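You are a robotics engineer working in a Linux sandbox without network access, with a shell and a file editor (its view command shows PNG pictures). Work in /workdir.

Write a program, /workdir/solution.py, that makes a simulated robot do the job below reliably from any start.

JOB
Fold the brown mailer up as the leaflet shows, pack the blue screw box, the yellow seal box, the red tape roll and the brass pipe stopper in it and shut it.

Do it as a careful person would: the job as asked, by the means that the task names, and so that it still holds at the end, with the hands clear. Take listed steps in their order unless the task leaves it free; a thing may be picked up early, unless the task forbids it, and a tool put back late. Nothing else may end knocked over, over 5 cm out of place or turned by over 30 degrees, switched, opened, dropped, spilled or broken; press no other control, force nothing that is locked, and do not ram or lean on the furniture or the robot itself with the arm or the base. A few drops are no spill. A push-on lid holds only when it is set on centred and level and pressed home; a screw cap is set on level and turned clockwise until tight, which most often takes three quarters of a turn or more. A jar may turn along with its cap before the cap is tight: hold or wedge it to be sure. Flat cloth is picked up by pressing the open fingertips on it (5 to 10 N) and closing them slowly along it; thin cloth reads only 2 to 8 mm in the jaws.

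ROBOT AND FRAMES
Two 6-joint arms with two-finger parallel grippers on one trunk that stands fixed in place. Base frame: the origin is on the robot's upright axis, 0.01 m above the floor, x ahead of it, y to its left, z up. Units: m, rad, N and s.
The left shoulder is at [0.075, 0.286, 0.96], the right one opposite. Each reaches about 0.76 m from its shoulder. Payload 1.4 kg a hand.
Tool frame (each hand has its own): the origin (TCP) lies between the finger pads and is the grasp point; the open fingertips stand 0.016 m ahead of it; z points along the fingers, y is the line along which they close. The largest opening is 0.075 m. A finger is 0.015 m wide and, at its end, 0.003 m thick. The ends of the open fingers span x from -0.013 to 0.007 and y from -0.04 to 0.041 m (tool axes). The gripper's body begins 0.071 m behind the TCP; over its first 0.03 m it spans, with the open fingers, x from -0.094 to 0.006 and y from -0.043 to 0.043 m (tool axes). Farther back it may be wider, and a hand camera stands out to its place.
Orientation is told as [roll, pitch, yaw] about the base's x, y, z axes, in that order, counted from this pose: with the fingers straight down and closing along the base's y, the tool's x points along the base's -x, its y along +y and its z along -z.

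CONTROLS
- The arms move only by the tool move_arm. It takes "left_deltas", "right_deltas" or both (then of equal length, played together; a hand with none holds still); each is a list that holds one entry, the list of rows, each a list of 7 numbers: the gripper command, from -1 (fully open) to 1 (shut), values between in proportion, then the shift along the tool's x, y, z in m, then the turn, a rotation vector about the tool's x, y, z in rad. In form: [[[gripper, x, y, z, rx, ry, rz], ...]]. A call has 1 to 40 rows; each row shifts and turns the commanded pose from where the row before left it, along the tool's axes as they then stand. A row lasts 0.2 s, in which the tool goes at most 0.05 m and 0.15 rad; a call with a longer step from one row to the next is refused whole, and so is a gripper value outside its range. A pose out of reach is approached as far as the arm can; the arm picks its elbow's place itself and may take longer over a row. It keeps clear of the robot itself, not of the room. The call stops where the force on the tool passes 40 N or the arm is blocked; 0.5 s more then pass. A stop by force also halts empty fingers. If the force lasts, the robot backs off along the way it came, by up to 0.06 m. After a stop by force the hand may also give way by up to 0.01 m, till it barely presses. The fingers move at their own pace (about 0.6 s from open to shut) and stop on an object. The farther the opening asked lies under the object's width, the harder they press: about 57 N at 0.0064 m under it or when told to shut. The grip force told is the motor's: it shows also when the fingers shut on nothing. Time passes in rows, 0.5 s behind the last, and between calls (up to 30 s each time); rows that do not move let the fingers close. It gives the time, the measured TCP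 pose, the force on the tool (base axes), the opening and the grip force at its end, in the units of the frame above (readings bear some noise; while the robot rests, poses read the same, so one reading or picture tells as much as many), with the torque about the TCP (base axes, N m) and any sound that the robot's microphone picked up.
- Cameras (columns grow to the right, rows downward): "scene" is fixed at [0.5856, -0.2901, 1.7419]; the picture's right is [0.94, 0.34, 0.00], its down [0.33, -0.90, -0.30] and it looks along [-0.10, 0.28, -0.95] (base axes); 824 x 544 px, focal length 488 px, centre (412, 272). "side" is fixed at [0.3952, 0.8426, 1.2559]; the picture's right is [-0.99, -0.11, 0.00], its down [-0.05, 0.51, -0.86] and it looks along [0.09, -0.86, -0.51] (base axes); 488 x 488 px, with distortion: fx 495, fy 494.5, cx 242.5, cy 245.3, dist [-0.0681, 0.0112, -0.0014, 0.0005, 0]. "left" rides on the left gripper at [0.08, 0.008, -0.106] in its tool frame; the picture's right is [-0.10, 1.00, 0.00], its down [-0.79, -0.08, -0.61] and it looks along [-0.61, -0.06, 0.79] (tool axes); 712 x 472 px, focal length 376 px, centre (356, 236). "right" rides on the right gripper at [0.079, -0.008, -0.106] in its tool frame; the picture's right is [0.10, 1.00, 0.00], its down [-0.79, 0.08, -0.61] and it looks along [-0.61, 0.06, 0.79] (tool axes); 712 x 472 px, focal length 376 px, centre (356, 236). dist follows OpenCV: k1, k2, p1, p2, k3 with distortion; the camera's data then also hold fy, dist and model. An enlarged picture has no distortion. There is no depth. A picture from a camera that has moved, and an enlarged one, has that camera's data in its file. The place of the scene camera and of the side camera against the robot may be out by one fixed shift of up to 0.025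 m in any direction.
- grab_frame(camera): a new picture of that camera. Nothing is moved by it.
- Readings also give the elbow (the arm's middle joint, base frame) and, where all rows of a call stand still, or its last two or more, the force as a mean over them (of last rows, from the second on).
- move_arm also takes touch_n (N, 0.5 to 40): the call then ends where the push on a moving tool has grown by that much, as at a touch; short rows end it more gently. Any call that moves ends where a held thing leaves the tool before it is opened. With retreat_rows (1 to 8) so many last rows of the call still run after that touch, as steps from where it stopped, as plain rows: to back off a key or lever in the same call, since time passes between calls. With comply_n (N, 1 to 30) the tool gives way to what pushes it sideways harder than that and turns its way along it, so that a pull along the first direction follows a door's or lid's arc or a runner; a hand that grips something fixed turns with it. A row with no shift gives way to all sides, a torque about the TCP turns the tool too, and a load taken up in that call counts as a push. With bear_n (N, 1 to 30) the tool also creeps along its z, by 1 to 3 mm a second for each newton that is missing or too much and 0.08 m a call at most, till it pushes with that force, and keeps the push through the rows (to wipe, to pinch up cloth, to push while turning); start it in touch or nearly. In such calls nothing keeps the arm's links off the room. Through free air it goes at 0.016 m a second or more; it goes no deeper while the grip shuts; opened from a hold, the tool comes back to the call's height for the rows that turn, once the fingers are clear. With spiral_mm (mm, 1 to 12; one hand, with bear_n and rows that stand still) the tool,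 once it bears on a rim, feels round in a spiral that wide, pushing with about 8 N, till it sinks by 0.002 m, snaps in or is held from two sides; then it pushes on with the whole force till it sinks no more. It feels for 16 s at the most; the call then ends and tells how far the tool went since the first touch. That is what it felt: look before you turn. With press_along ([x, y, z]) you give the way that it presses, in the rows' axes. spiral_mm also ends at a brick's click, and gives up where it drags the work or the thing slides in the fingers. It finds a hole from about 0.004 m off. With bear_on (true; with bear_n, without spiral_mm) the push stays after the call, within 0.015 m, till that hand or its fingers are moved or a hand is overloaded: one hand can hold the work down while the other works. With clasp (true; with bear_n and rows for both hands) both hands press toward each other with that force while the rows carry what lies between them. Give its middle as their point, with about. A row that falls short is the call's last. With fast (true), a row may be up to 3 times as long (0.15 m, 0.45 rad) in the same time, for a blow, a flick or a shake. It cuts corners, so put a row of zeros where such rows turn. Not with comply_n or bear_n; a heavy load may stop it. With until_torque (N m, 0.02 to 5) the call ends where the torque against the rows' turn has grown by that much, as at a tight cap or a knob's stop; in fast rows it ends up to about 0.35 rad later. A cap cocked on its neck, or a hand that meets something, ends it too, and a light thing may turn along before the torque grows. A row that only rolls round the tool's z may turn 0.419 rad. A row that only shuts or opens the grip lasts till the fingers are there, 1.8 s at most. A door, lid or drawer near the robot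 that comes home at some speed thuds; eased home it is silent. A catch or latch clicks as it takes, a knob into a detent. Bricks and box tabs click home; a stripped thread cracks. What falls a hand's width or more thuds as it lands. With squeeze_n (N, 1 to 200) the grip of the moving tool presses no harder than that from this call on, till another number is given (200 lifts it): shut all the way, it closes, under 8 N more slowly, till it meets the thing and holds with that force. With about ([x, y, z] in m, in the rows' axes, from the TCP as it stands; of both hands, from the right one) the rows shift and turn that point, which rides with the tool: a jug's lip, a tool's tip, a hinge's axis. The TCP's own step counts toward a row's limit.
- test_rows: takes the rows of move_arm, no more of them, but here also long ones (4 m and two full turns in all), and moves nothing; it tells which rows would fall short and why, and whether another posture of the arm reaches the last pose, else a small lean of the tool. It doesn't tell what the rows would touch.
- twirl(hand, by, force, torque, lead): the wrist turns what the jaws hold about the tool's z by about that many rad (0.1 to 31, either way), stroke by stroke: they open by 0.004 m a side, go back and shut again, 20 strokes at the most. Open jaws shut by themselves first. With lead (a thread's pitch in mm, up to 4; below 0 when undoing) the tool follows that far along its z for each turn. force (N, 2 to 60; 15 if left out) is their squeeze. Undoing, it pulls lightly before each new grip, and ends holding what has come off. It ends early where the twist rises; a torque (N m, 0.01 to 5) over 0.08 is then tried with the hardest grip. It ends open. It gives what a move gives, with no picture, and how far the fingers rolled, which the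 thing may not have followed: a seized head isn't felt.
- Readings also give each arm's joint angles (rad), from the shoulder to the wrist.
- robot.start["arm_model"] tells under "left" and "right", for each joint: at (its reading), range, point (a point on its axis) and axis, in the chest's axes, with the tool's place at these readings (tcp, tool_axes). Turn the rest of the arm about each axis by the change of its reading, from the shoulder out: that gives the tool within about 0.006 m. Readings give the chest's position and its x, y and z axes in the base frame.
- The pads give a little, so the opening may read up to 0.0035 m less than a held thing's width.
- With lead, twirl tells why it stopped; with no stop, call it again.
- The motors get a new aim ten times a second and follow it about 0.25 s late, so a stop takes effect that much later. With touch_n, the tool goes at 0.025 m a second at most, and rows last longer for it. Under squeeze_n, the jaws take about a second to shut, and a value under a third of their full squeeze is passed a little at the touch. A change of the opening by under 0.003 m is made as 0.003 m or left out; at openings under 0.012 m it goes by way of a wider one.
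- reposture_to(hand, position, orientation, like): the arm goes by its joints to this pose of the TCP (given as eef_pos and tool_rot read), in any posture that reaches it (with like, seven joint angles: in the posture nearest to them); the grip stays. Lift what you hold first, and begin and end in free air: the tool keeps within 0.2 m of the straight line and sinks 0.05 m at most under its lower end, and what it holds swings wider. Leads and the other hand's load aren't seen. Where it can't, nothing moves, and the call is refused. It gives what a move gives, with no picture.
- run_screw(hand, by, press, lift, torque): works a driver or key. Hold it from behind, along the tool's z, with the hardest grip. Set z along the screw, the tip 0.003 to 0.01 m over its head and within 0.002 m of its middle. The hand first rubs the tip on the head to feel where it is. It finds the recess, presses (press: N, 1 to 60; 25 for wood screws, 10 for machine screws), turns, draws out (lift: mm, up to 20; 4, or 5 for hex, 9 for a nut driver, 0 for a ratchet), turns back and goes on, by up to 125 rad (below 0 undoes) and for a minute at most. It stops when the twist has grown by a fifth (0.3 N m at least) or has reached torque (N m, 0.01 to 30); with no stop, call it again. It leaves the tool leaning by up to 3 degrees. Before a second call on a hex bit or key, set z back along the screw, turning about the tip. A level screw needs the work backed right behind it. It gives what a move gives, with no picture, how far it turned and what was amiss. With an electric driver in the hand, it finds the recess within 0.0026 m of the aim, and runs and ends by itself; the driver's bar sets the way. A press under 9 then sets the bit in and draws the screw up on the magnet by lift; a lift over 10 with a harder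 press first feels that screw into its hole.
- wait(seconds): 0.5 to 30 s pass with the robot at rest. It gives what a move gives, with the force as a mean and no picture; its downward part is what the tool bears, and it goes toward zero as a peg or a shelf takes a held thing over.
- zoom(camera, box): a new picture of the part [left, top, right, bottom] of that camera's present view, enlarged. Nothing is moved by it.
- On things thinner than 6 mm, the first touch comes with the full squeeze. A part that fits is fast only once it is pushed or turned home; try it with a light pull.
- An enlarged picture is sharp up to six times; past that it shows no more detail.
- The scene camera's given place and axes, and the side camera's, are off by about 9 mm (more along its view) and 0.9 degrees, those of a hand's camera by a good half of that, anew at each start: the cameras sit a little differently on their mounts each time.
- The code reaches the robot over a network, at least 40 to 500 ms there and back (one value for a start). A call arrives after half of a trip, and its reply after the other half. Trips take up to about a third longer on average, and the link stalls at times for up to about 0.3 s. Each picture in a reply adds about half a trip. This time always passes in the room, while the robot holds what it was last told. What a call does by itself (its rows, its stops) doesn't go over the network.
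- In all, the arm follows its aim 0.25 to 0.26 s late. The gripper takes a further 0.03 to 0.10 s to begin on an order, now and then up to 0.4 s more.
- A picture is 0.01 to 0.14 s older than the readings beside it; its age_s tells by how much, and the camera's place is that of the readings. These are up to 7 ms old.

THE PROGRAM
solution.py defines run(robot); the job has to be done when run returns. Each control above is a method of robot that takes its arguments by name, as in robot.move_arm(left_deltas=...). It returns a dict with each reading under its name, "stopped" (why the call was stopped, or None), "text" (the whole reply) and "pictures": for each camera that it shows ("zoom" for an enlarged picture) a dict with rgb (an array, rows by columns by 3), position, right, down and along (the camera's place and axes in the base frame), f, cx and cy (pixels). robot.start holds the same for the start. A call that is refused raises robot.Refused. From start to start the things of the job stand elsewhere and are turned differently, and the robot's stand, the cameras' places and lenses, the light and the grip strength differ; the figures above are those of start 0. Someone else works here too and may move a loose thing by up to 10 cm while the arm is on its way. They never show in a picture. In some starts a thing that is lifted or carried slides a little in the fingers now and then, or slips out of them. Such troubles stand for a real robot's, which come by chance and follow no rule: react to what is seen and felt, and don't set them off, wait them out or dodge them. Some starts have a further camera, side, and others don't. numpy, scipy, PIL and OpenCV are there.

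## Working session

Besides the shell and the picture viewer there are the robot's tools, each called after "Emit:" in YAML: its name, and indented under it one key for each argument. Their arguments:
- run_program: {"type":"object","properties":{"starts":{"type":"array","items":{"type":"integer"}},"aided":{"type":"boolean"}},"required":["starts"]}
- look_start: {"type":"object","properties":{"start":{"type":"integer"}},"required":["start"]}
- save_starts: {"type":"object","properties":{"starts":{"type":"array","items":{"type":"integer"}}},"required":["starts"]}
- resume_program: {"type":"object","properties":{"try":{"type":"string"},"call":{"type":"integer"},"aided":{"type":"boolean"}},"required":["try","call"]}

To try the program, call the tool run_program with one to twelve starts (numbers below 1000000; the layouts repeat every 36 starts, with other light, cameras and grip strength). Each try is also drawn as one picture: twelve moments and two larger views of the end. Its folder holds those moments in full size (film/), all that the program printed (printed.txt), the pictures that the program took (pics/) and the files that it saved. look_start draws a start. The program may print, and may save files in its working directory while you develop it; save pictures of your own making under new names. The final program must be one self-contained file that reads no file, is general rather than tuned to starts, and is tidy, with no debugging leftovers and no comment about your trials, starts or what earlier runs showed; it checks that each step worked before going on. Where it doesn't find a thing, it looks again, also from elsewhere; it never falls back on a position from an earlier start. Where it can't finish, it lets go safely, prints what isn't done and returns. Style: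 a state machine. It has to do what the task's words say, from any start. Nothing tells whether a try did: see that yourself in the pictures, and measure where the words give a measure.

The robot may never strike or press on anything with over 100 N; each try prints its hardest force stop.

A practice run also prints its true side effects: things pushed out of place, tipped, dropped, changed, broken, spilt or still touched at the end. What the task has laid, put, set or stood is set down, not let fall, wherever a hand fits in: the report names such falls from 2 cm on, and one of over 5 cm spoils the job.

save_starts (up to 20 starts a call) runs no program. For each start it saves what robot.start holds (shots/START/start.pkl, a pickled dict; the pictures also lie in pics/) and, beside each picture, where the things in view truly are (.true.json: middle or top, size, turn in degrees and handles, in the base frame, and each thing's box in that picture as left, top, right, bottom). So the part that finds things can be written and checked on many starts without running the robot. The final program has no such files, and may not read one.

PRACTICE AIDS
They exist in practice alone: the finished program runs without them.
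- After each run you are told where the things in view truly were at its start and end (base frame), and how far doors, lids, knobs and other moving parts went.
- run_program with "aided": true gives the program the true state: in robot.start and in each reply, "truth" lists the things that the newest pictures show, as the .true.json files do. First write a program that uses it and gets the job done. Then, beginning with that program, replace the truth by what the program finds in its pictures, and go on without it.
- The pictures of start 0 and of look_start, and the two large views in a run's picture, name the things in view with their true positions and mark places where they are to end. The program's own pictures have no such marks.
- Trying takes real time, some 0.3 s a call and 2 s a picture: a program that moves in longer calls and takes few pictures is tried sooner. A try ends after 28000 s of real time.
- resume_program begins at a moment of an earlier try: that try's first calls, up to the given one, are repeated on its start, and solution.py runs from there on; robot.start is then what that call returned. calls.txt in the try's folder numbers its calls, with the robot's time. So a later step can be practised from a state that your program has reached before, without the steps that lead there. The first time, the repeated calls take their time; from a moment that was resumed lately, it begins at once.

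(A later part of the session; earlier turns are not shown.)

```bash
cd /workdir && ls
```

```text
__pycache__
cal33.pkl
calfit.py
dev.py
dry.py
gfit.py
gfit2.py
guard.pkl
guard0.pkl
lg
lib.py
model.py
mont.py
pics
pnp.py
pnp5.pkl
prim.py
rect.py
runs
shots
solution.py
start0
tab.py
tab2.py
tips.py
top.py
v.py
```

```bash
cd /workdir && cat lib.py dev.py prim.py solution.py model.py
```

```text
import numpy as np, time, pickle, json
from scipy.spatial.transform import Rotation as Ro
R0=np.diag([-1.,1,-1])
D=np.pi/180
def rot(axis,a):
    axis=np.asarray(axis,float); return Ro.from_rotvec(axis/np.linalg.norm(axis)*a).as_matrix()
def rx(a): return rot([1,0,0],a)
def ry(a): return rot([0,1,0],a)
def rz(a): return rot([0,0,1],a)
def unit(v):
    v=np.asarray(v,float); return v/np.linalg.norm(v)
def tf(R=None,p=(0,0,0)):
    T=np.eye(4)
    if R is not None: T[:3,:3]=R
    T[:3,3]=p; return T
def inv(T):
    return tf(T[:3,:3].T,-T[:3,:3].T@T[:3,3])
def app(T,p): return np.asarray(p,float)@T[:3,:3].T+T[:3,3]
def rv(R): return Ro.from_matrix(R).as_rotvec()
def rm(v): return Ro.from_rotvec(v).as_matrix()
def read_pose(r,h): return tf(Ro.from_euler('xyz',r[h+'_tool_rot']).as_matrix()@R0,np.array(r[h+'_eef_pos'])*1000)
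def cam_pose(c):
    R=np.c_[c['right'],c['down'],c['along']]; u,_,v=np.linalg.svd(R)
    return tf(u@v,np.array(c['position'])*1000)
def project(c,P,T=None):
    Q=app(inv(cam_pose(c) if T is None else T),P)
    x=Q[...,0]/Q[...,2]; y=Q[...,1]/Q[...,2]
    if c.get('dist') is not None:
        k1,k2,p1,p2,k3=c['dist']; r2=x*x+y*y; s=1+k1*r2+k2*r2**2+k3*r2**3
        x,y=x*s+2*p1*x*y+p2*(r2+2*x*x),y*s+p1*(r2+2*y*y)+2*p2*x*y
    return np.stack([c['cx']+c['f']*x,c['cy']+c.get('fy',c['f'])*y],-1),Q[...,2]
class Kin:
    def __init__(s,m,chest=(0,0,960)):
        k=[0,1,3,4,5,6]
        s.at=np.array(m['at'])[k]; s.rng=np.array(m['range'])[k]
        s.pt=np.array(m['point'])[k]*1000+chest; s.ax=np.array([unit(a) for a in np.array(m['axis'])[k]])
        u,_,v=np.linalg.svd(np.array(m['tool_axes']).T)
        s.T0=tf(u@v,np.array(m['tcp'])*1000+chest)
    def links(s,q):
        T=np.eye(4); out=[]
        for a,p,d in zip(s.ax,s.pt,np.asarray(q)-s.at):
            R=rot(a,d); T=T@tf(R,p-R@p); out.append(T)
        return out
    def fk(s,q): return s.links(q)[-1]@s.T0
def joints(r,h): return np.array(r[h+'_joint angles'])[[0,1,3,4,5,6]]
QLO=np.array([-2.58,-1.535,0.035,-1.535,0.035,-2.059]);QHI=np.array([3.01,2.059,3.054,1.535,3.106,2.059])
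def ik(h,T):
    sg=1 if h=='left' else -1
    x,z=T[:3,0],T[:3,2]
    W=T[:3,3]-44*x-166.3*z-[60,300*sg,960]
    a=np.arctan2(W[1],W[0]); er=np.array([np.cos(a),np.sin(a),0]); n=np.array([-er[1],er[0],0])
    s=np.clip(z@n,-1,1); d=unit(z-s*n); up=np.cross(d,n)
    roll=np.arctan2(np.cross(-up,x)@z,-up@x)
    phi=np.arctan2(-d[2],d@er)
    J=W-74*d; r,zz=J@er-20,J[2]; L=np.hypot(r,zz); f=np.hypot(245,60)
    c=(L*L-264**2-f*f)/(2*264*f); e=np.arccos(np.clip(c,-1,1))
    q2=np.arctan2(r,zz)-np.arctan2(f*np.sin(e),264+f*np.cos(e)); q3=e+np.arctan2(60,245)
    q=np.array([-sg*a,q2,q3,phi-q2-q3+np.pi/2,np.pi/2+sg*np.arcsin(s),-sg*roll])
    return q,min(np.min(q-QLO),np.min(QHI-q),(516-L)/100)
def interp(A,B,u):
    return tf(A[:3,:3]@rm(rv(A[:3,:3].T@B[:3,:3])*u),A[:3,3]*(1-u)+B[:3,3]*u)
class Bot:
    def __init__(s,robot):
        s.r=robot; s.last=robot.start; s.log=open('log.txt','w'); s.n=0
        s.cmd={h:read_pose(s.last,h) for h in ('left','right')}
        s.g={h:1-2*s.last[h+'_width']/0.075 for h in ('left','right')}
        s.cams=dict(robot.start.get('pictures',{})); s.rec=[]
    def p(s,*a): print(*a,file=s.log,flush=True)
    def move(s,step=30,rs=0.13,**kw):
        paths={h:kw.pop(h) for h in ('left','right') if h in kw}
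        for h in paths:
            if not isinstance(paths[h],list): paths[h]=[paths[h]]
        N=max(len(v) for v in paths.values()); rows={h:[] for h in paths}
        for i in range(N):
            tg={}
            for h,v in paths.items():
                w=v[min(i,len(v)-1)]
                tg[h]=w if isinstance(w,tuple) else (w,s.g[h])
            n=max(1,*[int(np.ceil(max(np.linalg.norm(T[:3,3]-s.cmd[h][:3,3])/step,np.linalg.norm(rv(s.cmd[h][:3,:3].T@T[:3,:3]))/rs))) for h,(T,g) in tg.items()])
            for h,(T,g) in tg.items():
                A=s.cmd[h]; prev=A
                for k in range(1,n+1):
                    C=interp(A,T,k/n); d=inv(prev)@C; prev=C
                    rows[h].append([float(np.clip(g,-1,1)),*(d[:3,3]/1000).tolist(),*rv(d[:3,:3]).tolist()])
                s.cmd[h]=T; s.g[h]=g
        n=len(next(iter(rows.values())))
        for i in range(0,n,40):
            r=s.r.move_arm(**{h+'_deltas':[v[i:i+40]] for h,v in rows.items()},**kw); s.n+=1; s.last=r
            for h in paths:
                M=read_pose(r,h)
                s.p(s.n,h[0],r['t'],'at',np.round(M[:3,3],1),'err',np.round(M[:3,3]-s.cmd[h][:3,3],1),np.round(rv(M[:3,:3]@s.cmd[h][:3,:3].T)/D,1),'F',r[h+'_ft_force'],'w',r[h+'_width'],r[h+'_grasp_force'],r['stopped'] or '',*[f'{k}:{v}' for k,v in r.items() if not k.startswith(('left','right','chest','truth','pictures','text','stopped')) and k!='t'])
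            for l in r['text'].split('\n'):
                if 'reach' in l: s.p('  !!',l[:160]); raise SystemExit
            if r['stopped']:
                for h in paths: s.cmd[h]=read_pose(r,h)
                break
        return r
    def grab(s,cam,box=None):
        r=s.r.grab_frame(camera=cam) if box is None else s.r.zoom(camera=cam,box=[int(b) for b in box]); s.n+=1
        c=r['pictures'][cam if box is None else 'zoom']
        if box is None: s.cams[cam]=c
        s.truth={t['name'].replace('brown mailer ',''):t for t in r.get('truth',[])}
        s.rec.append(dict(n=s.n,cam=cam,zoom=box is not None,c={k:v for k,v in c.items() if k!='rgb'},last={k:v for k,v in s.last.items() if k not in('pictures','truth')},truth=s.truth))
        pickle.dump(s.rec,open('rec.pkl','wb'))
        return c
    def zoom(s,cam,P,half):
        if cam not in s.cams: s.grab(cam)
        c=s.cams[cam]; uv,z=project(c,P); H,W=c['rgb'].shape[:2]; k=min(half*c['f']/z,H/2); a=W/H
        uv=np.clip(uv,[k*a,k],[W-k*a,H-k])
        return s.grab(cam,[uv[0]-k*a,uv[1]-k,uv[0]+k*a,uv[1]+k])
    def angles(s):
        return {''.join(w[0] for w in k.split()):round(t['now']) for k,t in sorted(s.truth.items()) if 'now' in t}
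def truth_frame(things):
    T={t['name'].replace('brown mailer ',''):t for t in things}
    loc={'front wall':(0,-56.5),'back wall':(0,56.5),'left outer wall':(-93.2,0),'right outer wall':(93.2,0)}
    loc2={'front wall':(0,-88.7),'back wall':(0,89.2),'left outer wall':(-126,0),'right outer wall':(126,0),'left front ear':(-115,-87.6),'right front ear':(115,-87.6),'left back ear':(-115,87.6),'right back ear':(115,87.6),'left wall top':(-162,0),'right wall top':(162,0)}
    A=[(0,0)];B=[T['brown mailer']['centre']]
    for k in loc:
        if k in T: A.append(loc[k]);B.append(T[k]['pivot'])
    if all(abs(t.get('now',0))<1 for t in things):
        for k in loc2:
            if k in T: A.append(loc2[k]);B.append(T[k]['centre'])
    A=np.array(A);B=np.array(B)*1000; a=A-A.mean(0); b=B[:,:2]-B[:,:2].mean(0)
    y=np.arctan2((a[:,0]*b[:,1]-a[:,1]*b[:,0]).sum(),(a*b).sum())
    return tf(rz(y),B.mean(0)-rz(y)@[*A.mean(0),0])
def chain(h,q):
    sg=1 if h=='left' else -1
    A=tf(rz(-sg*q[0]),[60,300*sg,960]); B=A@tf(ry(q[1]),[20,0,0]); C=B@tf(ry(q[2]-np.pi/2),[0,0,264]); Dd=C@tf(ry(q[3]),[245,0,60])
    E=Dd@tf(rz(sg*(q[4]-np.pi/2)),[74,0,0]); F=E@tf(ry(np.pi/2)@rz(-sg*q[5]))
    return [A,B,C,Dd,E,F,F@tf(None,[44,0,166.3])]
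def fk(h,q): return chain(h,q)[-1]
def jac(h,q,at=(0,0,0)):
    L=chain(h,q); sg=1 if h=='left' else -1; p=app(L[-1],at)
    ax=[-sg*L[0][:3,2],L[1][:3,1],L[2][:3,1],L[3][:3,1],sg*L[4][:3,2],-sg*L[5][:3,2]]
    return np.array([np.r_[np.cross(a,p-l[:3,3])/1000,a] for a,l in zip(ax,L)]).T
from lib import *
import os,pnp,tips
from scipy.optimize import least_squares
def grav(h,q):
    L=chain(h,q); sg=1 if h=='left' else -1
    ms=[(1,1.47,[0,0,130]),(2,0.98,[120,0,55]),(3,0.47,[60,0,50]),(4,0.40,[35,0,0]),(5,0.75,[5,0,75])]
    ax=[-sg*L[0][:3,2],L[1][:3,1],L[2][:3,1],L[3][:3,1],sg*L[4][:3,2],-sg*L[5][:3,2]]
    return np.array([sum(np.cross(app(L[k],c)-L[j][:3,3],[0,0,-9.81*m])@ax[j]/1000 for k,m,c in ms if k>=j) for j in range(6)])
KJ=np.array([220,220,180,11,12,10.])
PARK={'left':tf(rz(1.2)@R0,[150,580,1000]),'right':tf(rz(-1.2)@R0,[150,-580,1000])}
def tool(p,z,x,at=(0,0,16)):
    z=unit(z); x=np.asarray(x,float); x=unit(x-z*(x@z)); R=np.c_[x,np.cross(z,x),z]
    return tf(R,np.asarray(p,float)-R@np.asarray(at,float))
class Dev(Bot):
    def __init__(s,robot,start):
        super().__init__(robot); s.f=f'/workdir/cal{start}.pkl'
        d=pickle.load(open(f'/workdir/shots/{start}/start.pkl','rb')); s.cams=dict(d['pictures'])
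        s.B=truth_frame(json.load(open(f'/workdir/shots/{start}/pics/000_scene.true.json'))['things'])
        if os.path.exists(s.f): s.cal=pickle.load(open(s.f,'rb'))
    def calibrate(s):
        s.cal={}; B=s.B; np.save('B.npy',B); s.move(**PARK)
        for h in ('left','right'):
            sh=np.array([60,300 if h=='left' else -300]); a=np.arctan2(*(B[:2,3]-sh)[::-1]); d=[];tm=[]
            for (x,y,z,yaw,ty,tx) in [(-40,0,110,0,-10,0),(0,0,60,60,-10,0),(0,0,60,-60,-10,0),(0,0,70,0,-35,0),(-30,0,70,0,-10,35),(-30,0,70,0,-10,-35),(-100,60,60,0,0,0),(-100,-60,60,0,0,0)]:
                T=tf(rz(a)@ry(ty*D)@rx(tx*D)@rz(yaw*D)@R0,B[:3,3]+rz(a)@[x,y,z])
                if ik(h,T)[1]<0.05: continue
                s.move(**{h:T}); c=s.grab(h); C=cam_pose(c); Tt,n,e=pnp.fit(c,B,C); m=tips.tip_mid(h,c)
                if m is not None: tm.append(m)
                q=ik(h,C@inv(tips.MOUNT[h]))[0]
                if e<0.35: d.append((q,grav(h,q),Tt))
            tm=np.median(tm,0)
            def res(x):
                X=tf(rm(x[12:15]*D),[6,0,15.5])@tf(None,-tm)@tips.MOUNT[h]; out=[]
                for q,g,T in d:
                    F=fk(h,q+(x[:6]+x[6:12]*g)*D); Ft=T@inv(X)
                    out.append(np.r_[(Ft[:3,3]-F[:3,3]),rv(Ft[:3,:3]@F[:3,:3].T)/D/0.3])
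                return np.r_[np.ravel(out),x[:6]/3,x[6:12]/0.3,x[12:15]/0.4]
            r=least_squares(res,np.zeros(15)); s.cal[h]=r.x; s.p(h,len(d),tm,r.x,r.fun[:-15].reshape(-1,6).std(0))
            s.move(**{h:[tf(None,[0,0,120])@T,PARK[h]]})
        pickle.dump(s.cal,open(s.f,'wb'))
    def fix(s,h,T):
        q,m=ik(h,s.B@T); x=s.cal[h]; C=fk(h,q-(x[:6]+x[6:12]*grav(h,q))*D); m=min(ik(h,C)[1],m+0.1)
        if m<0.02: raise RuntimeError(f'reach {h} {np.round(q/D)} {m} {T[:3,3]}')
        return C
    def push(s,h,T,F,at=(0,0,16)):
        q=ik(h,s.B@T)[0]
        return inv(s.B)@fk(h,q+jac(h,q,at)[:3].T@(s.B[:3,:3]@np.asarray(F,float))/KJ)
    def tip(s,h,at=(0,0,16)): return app(s.true(h),at)
    def true(s,h):
        q=ik(h,read_pose(s.last,h))[0]; x=s.cal[h]
        return inv(s.B)@fk(h,q+(x[:6]+x[6:12]*grav(h,q))*D)
    def go(s,**kw):
        hs=[h for h in ('left','right') if h in kw]
        for h in hs:
            v=kw[h] if isinstance(kw[h],list) else [kw[h]]
            kw[h]=[(s.fix(h,w[0]),w[1]) if isinstance(w,tuple) else s.fix(h,w) for w in v]
        r=s.move(**kw)
        if s.last['t']>0 and any(np.linalg.norm(read_pose(r,h)[:3,3]-s.cmd[h][:3,3])>45 for h in hs): raise SystemExit('off track')
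        s.p('     tip',*[np.round(app(s.true(h),[0,0,16]),1) for h in hs])
        return r
    def travel(s,**kw):
        out={}
        for h,w in kw.items():
            T,g=w if isinstance(w,tuple) else (w,s.g[h])
            qa,qb=ik(h,s.cmd[h])[0],ik(h,s.fix(h,T))[0]
            out[h]=[(fk(h,qa+(qb-qa)*u),g) for u in np.linspace(0,1,13)[1:]]
        return s.move(step=45,**out)
    def see(s,P=(0,0,0),half=150,cam='scene',note=''):
        s.zoom(cam,app(s.B,P),half) if cam in('scene','side') else s.grab(cam)
        m=s.truth.get('brown mailer')
        s.p('  SEE',len(s.rec)-1,note,{k:v for k,v in s.angles().items() if v},m and (np.round(app(inv(s.B),np.array(m['centre'])*1000)).tolist(),m['yaw'],m['tilt']))
from dev import *
FLAP={'fw':((-40,-56.5),(0,-1),64.2),'fw2':((40,-56.5),(0,-1),64.2),'tf':((0,231.3),(0,1),58)}
for s,k in(('r',1),('l',-1)):
    FLAP[s+'fe']=((90*k,-83),(k,0),52);FLAP[s+'be']=((90*k,83),(k,0),52);FLAP[s+'lw']=((82*k,187),(k,0),55.7);FLAP[s+'iw']=((165.2*k,0),(k,0),61.8)
G=lambda w:1-2*min(max(w,0),75)/75
class P(Dev):
    def locate(s,note='',P=(0,0,0),half=170):
        s.zoom('scene',app(s.B,P),half); old=s.B
        try:
            th=[dict(t,now=5) for t in s.truth.values()]; B=truth_frame(th); B[2,3]=old[2,3]
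            if sum(k in s.truth for k in('front wall','back wall','left outer wall','right outer wall'))>1: s.B=B
        except KeyError: s.p('no base')
        d=inv(old)@s.B; s.ang={**getattr(s,'ang',{}),**s.angles()}
        s.p('  SEE',len(s.rec)-1,note,{k:v for k,v in s.angles().items() if abs(v)>1},np.round(d[:2,3]),round(rv(d[:3,:3])[2]/D,1))
    def wrench(s,h,T,F,at,M=(0,0,0)):
        q=ik(h,s.B@T)[0]; R=s.B[:3,:3]
        return inv(s.B)@fk(h,q+jac(h,q,at).T@np.r_[R@np.asarray(F,float),R@np.asarray(M,float)]/KJ)
    def margin(s,h,Ts): return min(ik(h,s.B@T)[1] for T in Ts)
    def lift(s,h,k,top,N=25,S=12,p=8,steps=1,gap=3,first=True):
        o,u,L=FLAP[k]; o=np.array([*o,0.]); u=np.array([*u,0.]); Z=np.array([0,0,1.]); t=np.cross(Z,u); p=min(p,75-L-gap); w0=L+p+gap
        def pose(a,w,z,sg):
            T=tool(o-u*p+Z*z,u*np.sin(a*D)-Z*np.cos(a*D)+t*np.tan(sg[1]*D),t*sg[0]); at=np.array([-3*np.sign(np.round(T[2,0],2)),-np.sign(T[:3,1]@u)*w/2,16]); T[:3,3]-=T[:3,:2]@at[:2]; return T,at
        sg=max([(g,q) for g in(1,-1) for q in range(-30,31,5)],key=lambda g:min(.2,s.margin(h,[pose(a,w0,z,g)[0] for a,z in((0,70),(top,0))]))-abs(g[1])/500); s.p(' sg',sg)
        def F(a,w,n):
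            T,at=pose(a,w,1.5,sg); return s.wrench(h,T,[0,0,-n],at)
        a0=-3/w0/D
        if first: s.travel(**{h:(pose(a0,w0,70,sg)[0],G(w0))})
        s.go(**{h:[(pose(a0,w0,6,sg)[0],G(w0))]},squeeze_n=200)
        s.go(**{h:[F(a0-1,w0,2),F(a0-1,w0,4),F(a0-1.5,w0,N)]},step=4)
        s.go(**{h:[(F(a0-1.5,L+p,N),1)]*4},squeeze_n=S)
        for A in np.array_split(np.arange(0,top+1,3),steps):
            w=s.last[h+'_width']*1000
            s.go(**{h:[F(a,w-a*a/2000*p/4,N) for a in A]},step=8,rs=0.07); s.locate(f'{k} {A[-1]}',o,90)
            if s.last[h+'_width']*1000<L-8: break
        s.go(**{h:[(F(A[-1],w0,5),G(w0))]*2+[pose(a,w0,8,sg)[0] for a in np.linspace(A[-1],0,4)]+[pose(0,w0,60,sg)[0]]},step=15,squeeze_n=200); s.locate('rest',o*0.6,130)
import sys; sys.path.insert(0,'/workdir')
from prim import *
def run(robot):
    b=P(robot,33)
    b.lift('right','rfe',48,25,12,steps=3)
    b.lift('right','rbe',48,25,7,steps=3)
    b.lift('right','riw',48,25,12,p=5,steps=3)
    b.travel(right=inv(b.B)@PARK['right'])
    b.lift('left','lbe',30,15,7,steps=3)
    b.lift('left','fw',48,30,18,steps=3)
from lib import *
TH=2.8
def mir(P): return [(-x,y) for x,y in P][::-1]
def sym(P): return P+mir(P)
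def flip(P): return [(x,-y) for x,y in P][::-1]
EAR=[(90,59.5),(138,59.5),(142,63.5),(142,102.7),(117.8,116.8),(90,118.7)]
OUTER=[(93.2,-56.5),(97,-57.7),(158.2,-57.7),(158.2,57.7),(97,57.7),(93.2,56.5)]
TOP=[(158.2,-53.7),(165.2,-53.5),(165.2,53.5),(158.2,53.7)]
INNER=[(165.2,-53.5),(227,-50.7),(227,-40.5),(230.5,-38),(230.5,-21),(227,-18.5),(227,18.5),(230.5,21),(230.5,38),(227,40.5),(227,50.7),(165.2,53.5)]
WING=[(82,123.7),(91,125),(100,128.5),(109.5,135),(119,144),(128.5,156),(137.7,170.5),(137.7,204.5),(82,224)]
PANELS={'base':(None,None,None,sym([(93.2,-56.5),(93.2,56.5)])),
 'fw':('base',(0,-56.5),(-1,0),sym([(4,-110.8),(8,-113.5),(11,-120.7),(90,-120.7),(90,-56.5)])),
 'bw':('base',(0,56.5),(1,0),sym([(90,56.5),(90,121.5)])),
 'l':('bw',(0,121.5),(1,0),sym([(82,121.5),(82,231.3)])),
 'tf':('l',(0,231.3),(1,0),sym([(77.3,231.3),(77.3,269),(75.7,277),(71.4,283.4),(65,287.8),(57,289.3)]))}
for s,m,k in (('r',lambda P:P,1),('l',mir,-1)):
    PANELS[s+'fe']=('fw',(90*k,0),(0,-k),m(flip(EAR)))
    PANELS[s+'be']=('bw',(90*k,0),(0,-k),m(EAR))
    PANELS[s+'ow']=('base',(93.2*k,0),(0,-k),m(OUTER))
    PANELS[s+'wt']=(s+'ow',(158.2*k,0),(0,-k),m(TOP))
    PANELS[s+'iw']=(s+'wt',(165.2*k,0),(0,-k),m(INNER))
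    PANELS[s+'lw']=('l',(82*k,0),(0,-k),m(WING))
def frames(ang):
    F={}
    for n,(par,pv,ax,poly) in PANELS.items():
        if par is None: F[n]=np.eye(4); continue
        R=rot([*ax,0],ang.get(n,0)*D); p=np.array([*pv,0.]); F[n]=F[par]@tf(R,p-R@p)
    return F
def draw(im,c,B,ang={},T=None,col=(0,255,0)):
    import cv2
    F=frames(ang)
    for n,(_,_,_,poly) in PANELS.items():
        P=np.c_[np.array(poly,float),np.full(len(poly),TH/2)]
        P=np.concatenate([np.linspace(a,b,8) for a,b in zip(P,np.roll(P,-1,0))])
        uv,z=project(c,app(B@F[n],P),T)
        for i in range(len(P)-1):
            if z[i]>20 and z[i+1]>20: cv2.line(im,tuple(((uv[i]-.5)*8).astype(int)),tuple(((uv[i+1]-.5)*8).astype(int)),col,1,cv2.LINE_AA,3)
    return im
def load(d):
    import glob,cv2
    d=glob.glob(f'/workdir/runs/{d:03d}_*')[0]+'/'
    rec=pickle.load(open(d+'rec.pkl','rb')); fs=[f for f in sorted(glob.glob(d+'pics/*.png'),key=lambda f:int(f.split('/')[-1].split('_')[0]))][-len(rec):]
    for r,f in zip(rec,fs): r['file']=f; r['c']['rgb']=cv2.imread(f)[...,::-1].copy()
    return rec
def sheet(ims,cols=3,scale=1.0,out='/workdir/pics/m.png',labels=None):
    import cv2
    h=int(max(i.shape[0] for i in ims)*scale);w=int(max(i.shape[1] for i in ims)*scale)
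    W=np.zeros((h*((len(ims)+cols-1)//cols),w*cols,3),np.uint8)
    for j,im in enumerate(ims):
        im=cv2.resize(im,None,fx=scale,fy=scale,interpolation=cv2.INTER_AREA)[:h,:w].copy()
        cv2.putText(im,str(labels[j] if labels else j),(3,14),0,0.5,(255,255,0),1,cv2.LINE_AA)
        W[j//cols*h:j//cols*h+im.shape[0],j%cols*w:j%cols*w+im.shape[1]]=im
    cv2.imwrite(out,W[...,::-1])
```

```bash
cd /workdir && cat dry.py lg v.py pnp.py tips.py gfit.py; cat runs/026_start33/solution.py
```

```text
import sys,os,runpy; sys.path.insert(0,'/workdir')
from lib import *
class Fake:
    def __init__(s):
        s.start=pickle.load(open('/workdir/shots/33/start.pkl','rb')); s.start['pictures']['zoom']=s.start['pictures']['scene']; s.n=0
    def __getattr__(s,k):
        def f(**kw):
            s.n+=1; return s.start
        return f
os.makedirs('/tmp/dry',exist_ok=True); os.chdir('/tmp/dry')
f=Fake()
try: runpy.run_path('/workdir/solution.py')['run'](f); print('dry ok',f.n)
except Exception as e:
    import traceback; print('DRY FAIL',[(x.lineno) for x in traceback.extract_tb(e.__traceback__) if 'solution' in x.filename],repr(e))
#!/bin/sh
cat $(ls -d /workdir/runs/* | tail -1)/log.txt | sed -E 's/ +/ /g; s/ at \[[^]]*\]//; s/ w 0.0 [0-9.]+//; s/(err \[[^]]*\]) \[[^]]*\]/\1/; s/tip \[.*\]//; s/^([0-9]+ [lr]) [0-9.]+/\1/; s/w 0\.0([0-9][0-9])([0-9]?)/w\1_\2/; s/([0-9])\.[0-9]?([], ])/\1\2/g; s/,//g; s/_/./' | cut -c1-${1:-200} | awk '/^[0-9]/{printf "\n"}{printf "%s",$0}'; echo
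import sys,glob
from model import *
a=sys.argv[1:]
k=int(sorted(glob.glob('/workdir/runs/*'))[-1].split('/')[-1][:3]) if a[0]=='-' else int(a[0])
rec=load(k); idx=eval(a[3],{'n':len(rec)}) if len(a)>3 else range(len(rec))
idx=[i%len(rec) for i in idx]
sheet([rec[i]['c']['rgb'] for i in idx],int(a[1]),float(a[2]),labels=idx)
from model import *
import cv2
from scipy.optimize import least_squares
from scipy import ndimage as ni
np.set_printoptions(precision=1,suppress=True,linewidth=200)
half=[(4,-110.8),(8,-113.5),(11,-120.7),(90,-120.7),(90,-118.7),(117.8,-116.8),(142,-102.7),(142,-63.5),(142,-57.7),(158.2,-57.7),(158.2,-53.7),(227,-50.7),(227,50.7),(158.2,53.7),(158.2,57.7),(142,57.7),(142,63.5),(142,102.7),(117.8,116.8),(100,118),(100,128.5),(109.5,135),(119,144),(128.5,156),(137.7,170.5),(137.7,204.5),(82,224),(82,231.3),(77.3,231.3),(77.3,269),(75.7,277),(71.4,283.4),(65,287.8),(57,289.3)]
def samples(poly,sp=3,hole=False):
    P=np.array(poly,float);o=[];t=[]
    if hole:P=P[::-1]
    for a,b in zip(P,np.roll(P,-1,0)):
        L=np.linalg.norm(b-a)
        if L<8: continue
        for u in np.arange(2,L-1.5,sp):
            q=a+(b-a)*u/L
            if abs(abs(q[0])-100)<.1 and 117<q[1]<129 or abs(q[0])>226 and 16<abs(q[1])<43: continue
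            o.append([*q,TH/2]);t.append([*(b-a)/L,0])
    return np.array(o),np.array(t)
O,Tn=samples(sym(half))
SL=[samples([(x,y),(x+4.7,y),(x+4.7,y+23.6),(x,y+23.6)],hole=True) for x in(-88.7,84) for y in(-41.3,17.7)]
O2=np.concatenate([O]+[s[0] for s in SL]);T2=np.concatenate([Tn]+[s[1] for s in SL])
def feat(rgb):
    f=cv2.GaussianBlur(rgb.astype(np.float32),(0,0),0.7)
    lum=f.mean(-1); ch=np.log((f[...,0]+3)/(f[...,2]+3))
    m=(lum>90)&(ch<0.33)&(f.max(-1)<250); k=np.exp(np.median(ch[m])) if m.sum()>100 else 1.1
    dark=cv2.dilate(cv2.morphologyEx(((lum<85)&(ch<0.3)).astype(np.uint8),cv2.MORPH_OPEN,np.ones((7,7))),np.ones((7,7)))
    return f[...,0]-k*f[...,2],dark
def fit(c,B,T):
    v,dark=feat(c['rgb']); H,W=v.shape
    for it,(rg,w) in enumerate([(45,8),(30,6),(15,4),(8,3),(4,2),(3,2),(3,2)]):
        o,t=(O,Tn) if rg>5 else (O2,T2)
        P=app(B,o); uv,z=project(c,P,T); uv2,_=project(c,app(B,o+t),T); uv3,_=project(c,app(B,o+np.cross(t,[0,0,1])),T)
        d=uv2-uv; n=np.c_[-d[:,1],d[:,0]]; n/=np.linalg.norm(n,axis=1)[:,None]; n*=np.sign(((uv3-uv)*n).sum(1))[:,None]
        ok=(z>30)&(uv[:,0]>3)&(uv[:,0]<W-3)&(uv[:,1]>3)&(uv[:,1]<H-3); P,uv,n=P[ok],uv[ok],n[ok]
        s=np.arange(-rg-2*w,rg+2*w+.1,0.5); G=(uv[:,None]+n[:,None]*s[None,:,None]-0.5).astype(np.float32)
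        pr=cv2.remap(v,G[...,0],G[...,1],cv2.INTER_LINEAR,borderMode=cv2.BORDER_REPLICATE); dk=cv2.remap(dark,G[...,0],G[...,1],cv2.INTER_NEAREST,borderValue=1)
        g=-ni.gaussian_filter1d(pr,w,axis=1,order=1)*w*2.5; g[dk>0]=0; g[:,np.abs(s)>rg]=0
        j=g.argmax(1); i=np.arange(len(j)); ok=(g[i,j]>12)&(g[i,j-1]>0)&(g[i,j+1]>0)
        off=s[j]+0.25*(g[i,j-1]-g[i,j+1])/np.minimum(g[i,j-1]-2*g[i,j]+g[i,j+1],-1e-6)
        tg=(uv+n*off[:,None])[ok];P=P[ok];n=n[ok]
        mk=lambda x:T@tf(rm(x[:3]*D),x[3:])
        f=lambda x:np.r_[((project(c,P,mk(x))[0]-tg)*n).sum(1),x[3:]*rg/10]
        r=least_squares(f,np.zeros(6),loss='cauchy',f_scale=rg/6); T=mk(r.x)
    return T,len(P),np.median(np.abs(r.fun))
if __name__=='__main__':
    import sys,glob
    k=int(sys.argv[1]); rec=load(k); B=np.load(glob.glob(f'runs/{k:03d}_*/B.npy')[0]); out=[];ims=[]
    for r in rec:
        if r['cam'] in('left','right') and not r['zoom']:
            c=r['c']; C=cam_pose(c); T,n,e=fit(c,B,C); M=read_pose(r['last'],r['cam']); Mt=T@inv(C)@M
            E=inv(M)@Mt
            print(r['cam'][0],n,round(e,2),'q',joints(r['last'],r['cam'])/D,'world dp',Mt[:3,3]-M[:3,3],'rot',rv(Mt[:3,:3]@M[:3,:3].T)/D,'tool',E[:3,3],rv(E[:3,:3])/D, (inv(M)@C)[:3,3])
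            out.append((r['cam'],joints(r['last'],r['cam']),M,C,T,n,e)); ims.append(draw(c['rgb'].copy(),c,B,T=T))
    pickle.dump(out,open(f'pnp{k}.pkl','wb')); sheet(ims[::4],3,0.6)
from model import *
import cv2
from scipy import ndimage as ni
np.set_printoptions(precision=2,suppress=True,linewidth=200)
MOUNT={'left':tf(rm([-0.4972,-0.5479,1.6009]),[80,6.44,-105.77]),'right':tf(rm([-0.5338,-0.4842,1.4151]),[79.09,-7.46,-106.48])}
def apex(c,uv):
    x0,y0=int(uv[0])-36,int(uv[1])-36
    f=cv2.GaussianBlur(c['rgb'][y0:y0+84,x0:x0+72,0].astype(np.float32),(0,0),0.6)
    f=cv2.resize(f,None,fx=4,fy=4,interpolation=cv2.INTER_CUBIC)
    lo=np.percentile(f[-40:],10); hi=np.median(f[:120]); th=lo+0.4*(hi-lo)
    for it in range(3):
        lab,n=ni.label(cv2.morphologyEx((f<th).astype(np.uint8),cv2.MORPH_OPEN,cv2.getStructuringElement(cv2.MORPH_ELLIPSE,(13,13))))
        cnt=np.bincount(lab[-1],minlength=2); cnt[0]=0
        if not cnt.any(): return None
        ys,xs=np.nonzero(lab==cnt.argmax()); top=ys.min()
        if top<8: return None
        k=ys<top+14; x=xs[k].mean(); xi=int(x)
        lo=np.median(f[ys[ys<top+50],xs[ys<top+50]]); hi=np.median(f[max(0,top-24):top-6,max(0,xi-24):xi+24]); th=(lo+hi)/2
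    if hi<1.5*lo or np.ptp(xs[k])>44: return None
    return np.array([x0+(x+.5)/4,y0+np.sort(ys)[12]/4])
def tip_mid(h,c,width=75):
    X=MOUNT[h]; P=np.array([[5,-39.,16],[5,39,16]]); uv,_=project(c,P,X)
    a=[apex(c,u) for u in uv]
    if a[0] is None or a[1] is None: return None
    d=[X[:3,:3]@[(u[0]-c['cx'])/c['f'],(u[1]-c['cy'])/c['f'],1] for u in a]
    s=np.linalg.lstsq(np.c_[-d[0],d[1]],[0,width+3,0],rcond=None)[0]
    return X[:3,3]+(d[0]*s[0]+d[1]*s[1])/2
if __name__=='__main__':
  for h in ('left','right'):
    o=[]
    for s in range(38):
        d=pickle.load(open(f'shots/{s}/start.pkl','rb')); m=tip_mid(h,d['pictures'][h])
        if m is not None: o.append(m)
    o=np.array(o); print(h,len(o),np.mean(o,0),np.median(o,0),o.std(0))
    print(np.array([m for r in load(5) if r['cam']==h and not r['zoom'] and (m:=tip_mid(h,r['c'])) is not None]).T)
from lib import *
import re
np.set_printoptions(precision=1,suppress=True,linewidth=200)
def box(x,y,z,sp=10):
    g=np.meshgrid(*[np.linspace(a,b,max(2,int(abs(b-a)/sp)+1)) for a,b in (x,y,z)]); P=np.c_[[v.ravel() for v in g]].T
    return np.c_[P,np.zeros(len(P))]
def cap(a,b,r): 
    P=np.linspace(a,b,int(np.linalg.norm(np.subtract(a,b))/12)+2); return np.c_[P,np.full(len(P),r)]
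def parts(h,q,g):
    L=chain(h,q); w=(1-g)/2*37.5; o={}
    fing=np.array([(x,s*(w+np.interp(z,[-58,-8,16],[22,7,3])),z,0) for s in(1,-1) for z in np.linspace(-58,16,8) for x in np.linspace(6,np.interp(z,[-58,-38,16],[-90,-54,-5]),5)])
    for n,k,P in [('fing',6,fing),('rail',6,box((-98,8),(-43,43),(-88,-65),15)),('motor',6,cap((-44,0,-100),(-44,0,-165),29)),('cam',6,cap((89,0,-118),(89,0,-118),20)),('stick',6,cap((0,0,-125),(70,0,-125),7)),
       ('j5',3,cap((74,0,60),(0,0,60),30)),('j4',3,cap((0,-25,0),(0,25,0),30)),('fore',2,cap((30,0,60),(245,0,60),30)),('upper',1,cap((0,0,0),(0,0,264),38))]:
        o[n]=np.c_[app(L[k],P[:,:3]),P[:,3]]
    return o
def dist(A,B):
    return {(a,b):(np.linalg.norm(P[:,None,:3]-Q[None,:,:3],axis=2)-P[:,None,3]-Q[None,:,3]).min() for a,P in A.items() for b,Q in B.items()}
def data():
    out=[]
    for path,qr,g,t in pickle.load(open('guard.pkl','rb')):
        m=re.search(r'row ([\d, ]+) \(row (\d+): (.*?); short by ([\d.]+) m',t)
        if m and 'other arm' in m[3] and int(m[2])>1:
            k=int(m[2])-1; A,B=path[k-1],path[k]; u=1-float(m[4])*1000/np.linalg.norm(A[:3,3]-B[:3,3])
            out.append((ik('left',interp(A,B,u))[0],qr,g,m[1],t))
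    return out
if __name__=='__main__':
    import collections
    R=collections.defaultdict(list); d=data(); print(len(d))
    for i,(ql,qr,g,rs,t) in enumerate(d):
        Dd=dist(parts('left',ql,g),parts('right',qr,g)); k=min(Dd,key=Dd.get); R[tuple(sorted(k))].append(Dd[k])
        if i<8: print(t[26:200])
    for k,v in sorted(R.items()): print(k,len(v),np.percentile(v,[0,25,50,75,100]))
import sys; sys.path.insert(0,'/workdir')
from dev import *
def run(robot):
    b=Dev(robot,33); h='left'
    G=lambda a,half,z=1.5:tool([-50,-51.5,z],[0,-np.sin(a*D),-np.cos(a*D)],[-1,0,0],(0,half,16))
    b.cmd[h]=b.fix(h,G(0,37.5,-4))
    S=lambda n:b.see((0,-60,0),120,note=n)
    def V(a,d=20,dz=-3):
        w=d/np.tan(a*D)+3
        return tool([-45,-56.5-64*np.cos(a*D)+w/2-1.5,64*np.sin(a*D)-d+dz],[0.2,0,-1],[-1,0,0]),1-2*w/75
    b.go(left=[G(0,37.5,8),(V(22,dz=3)[0],-0.9)]); b.go(left=[V(a) for a in (22,24,26,29,32,36,40,45,50,56,63,70,80,90)]+[(V(90)[0],1)]*3,squeeze_n=30); S('pinch'); b.grab(h)
    P=lambda a,r=32,dz=0:tool([-45,-56.5-r*np.cos(a*D),r*np.sin(a*D)+dz],[0.35,np.cos(a*D),-np.sin(a*D)],[-1,0,0])
    b.go(left=[(P(80,36),1),(P(70,36),0),P(70,32),P(70,32)]); S('off90')
    b.go(left=[(P(70,32),1)]*5); at=70
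    for top,back in ((110,70),(130,80),(145,90)):
        b.go(left=[(P(a,32,-3),1) for a in np.linspace(at,top,10)],step=8); S(f'held {top}')
        b.go(left=[P(a,32,-2) for a in np.linspace(top,back,8)]+[(P(back,32),0.)]*3,step=8); S('off'); at=back; b.grab(h)
        b.go(left=[(P(back,32),1)]*5)
```

View /workdir/start0/pics/000_scene.png

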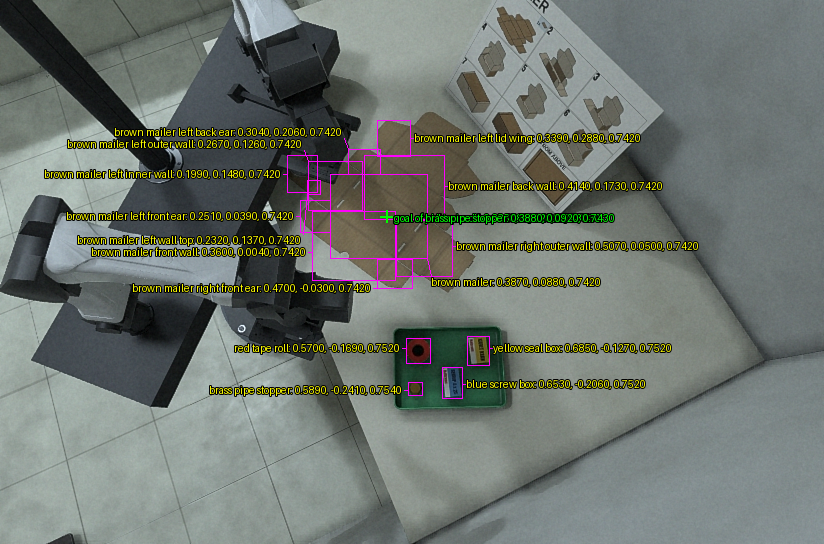

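```bash
cd /workdir && sed -i 's/\[:3,3\])>45 for h in hs)/[:3,3])>110 for h in hs)/' dev.py && python3 dry.py
```

```text
dry ok 61
```

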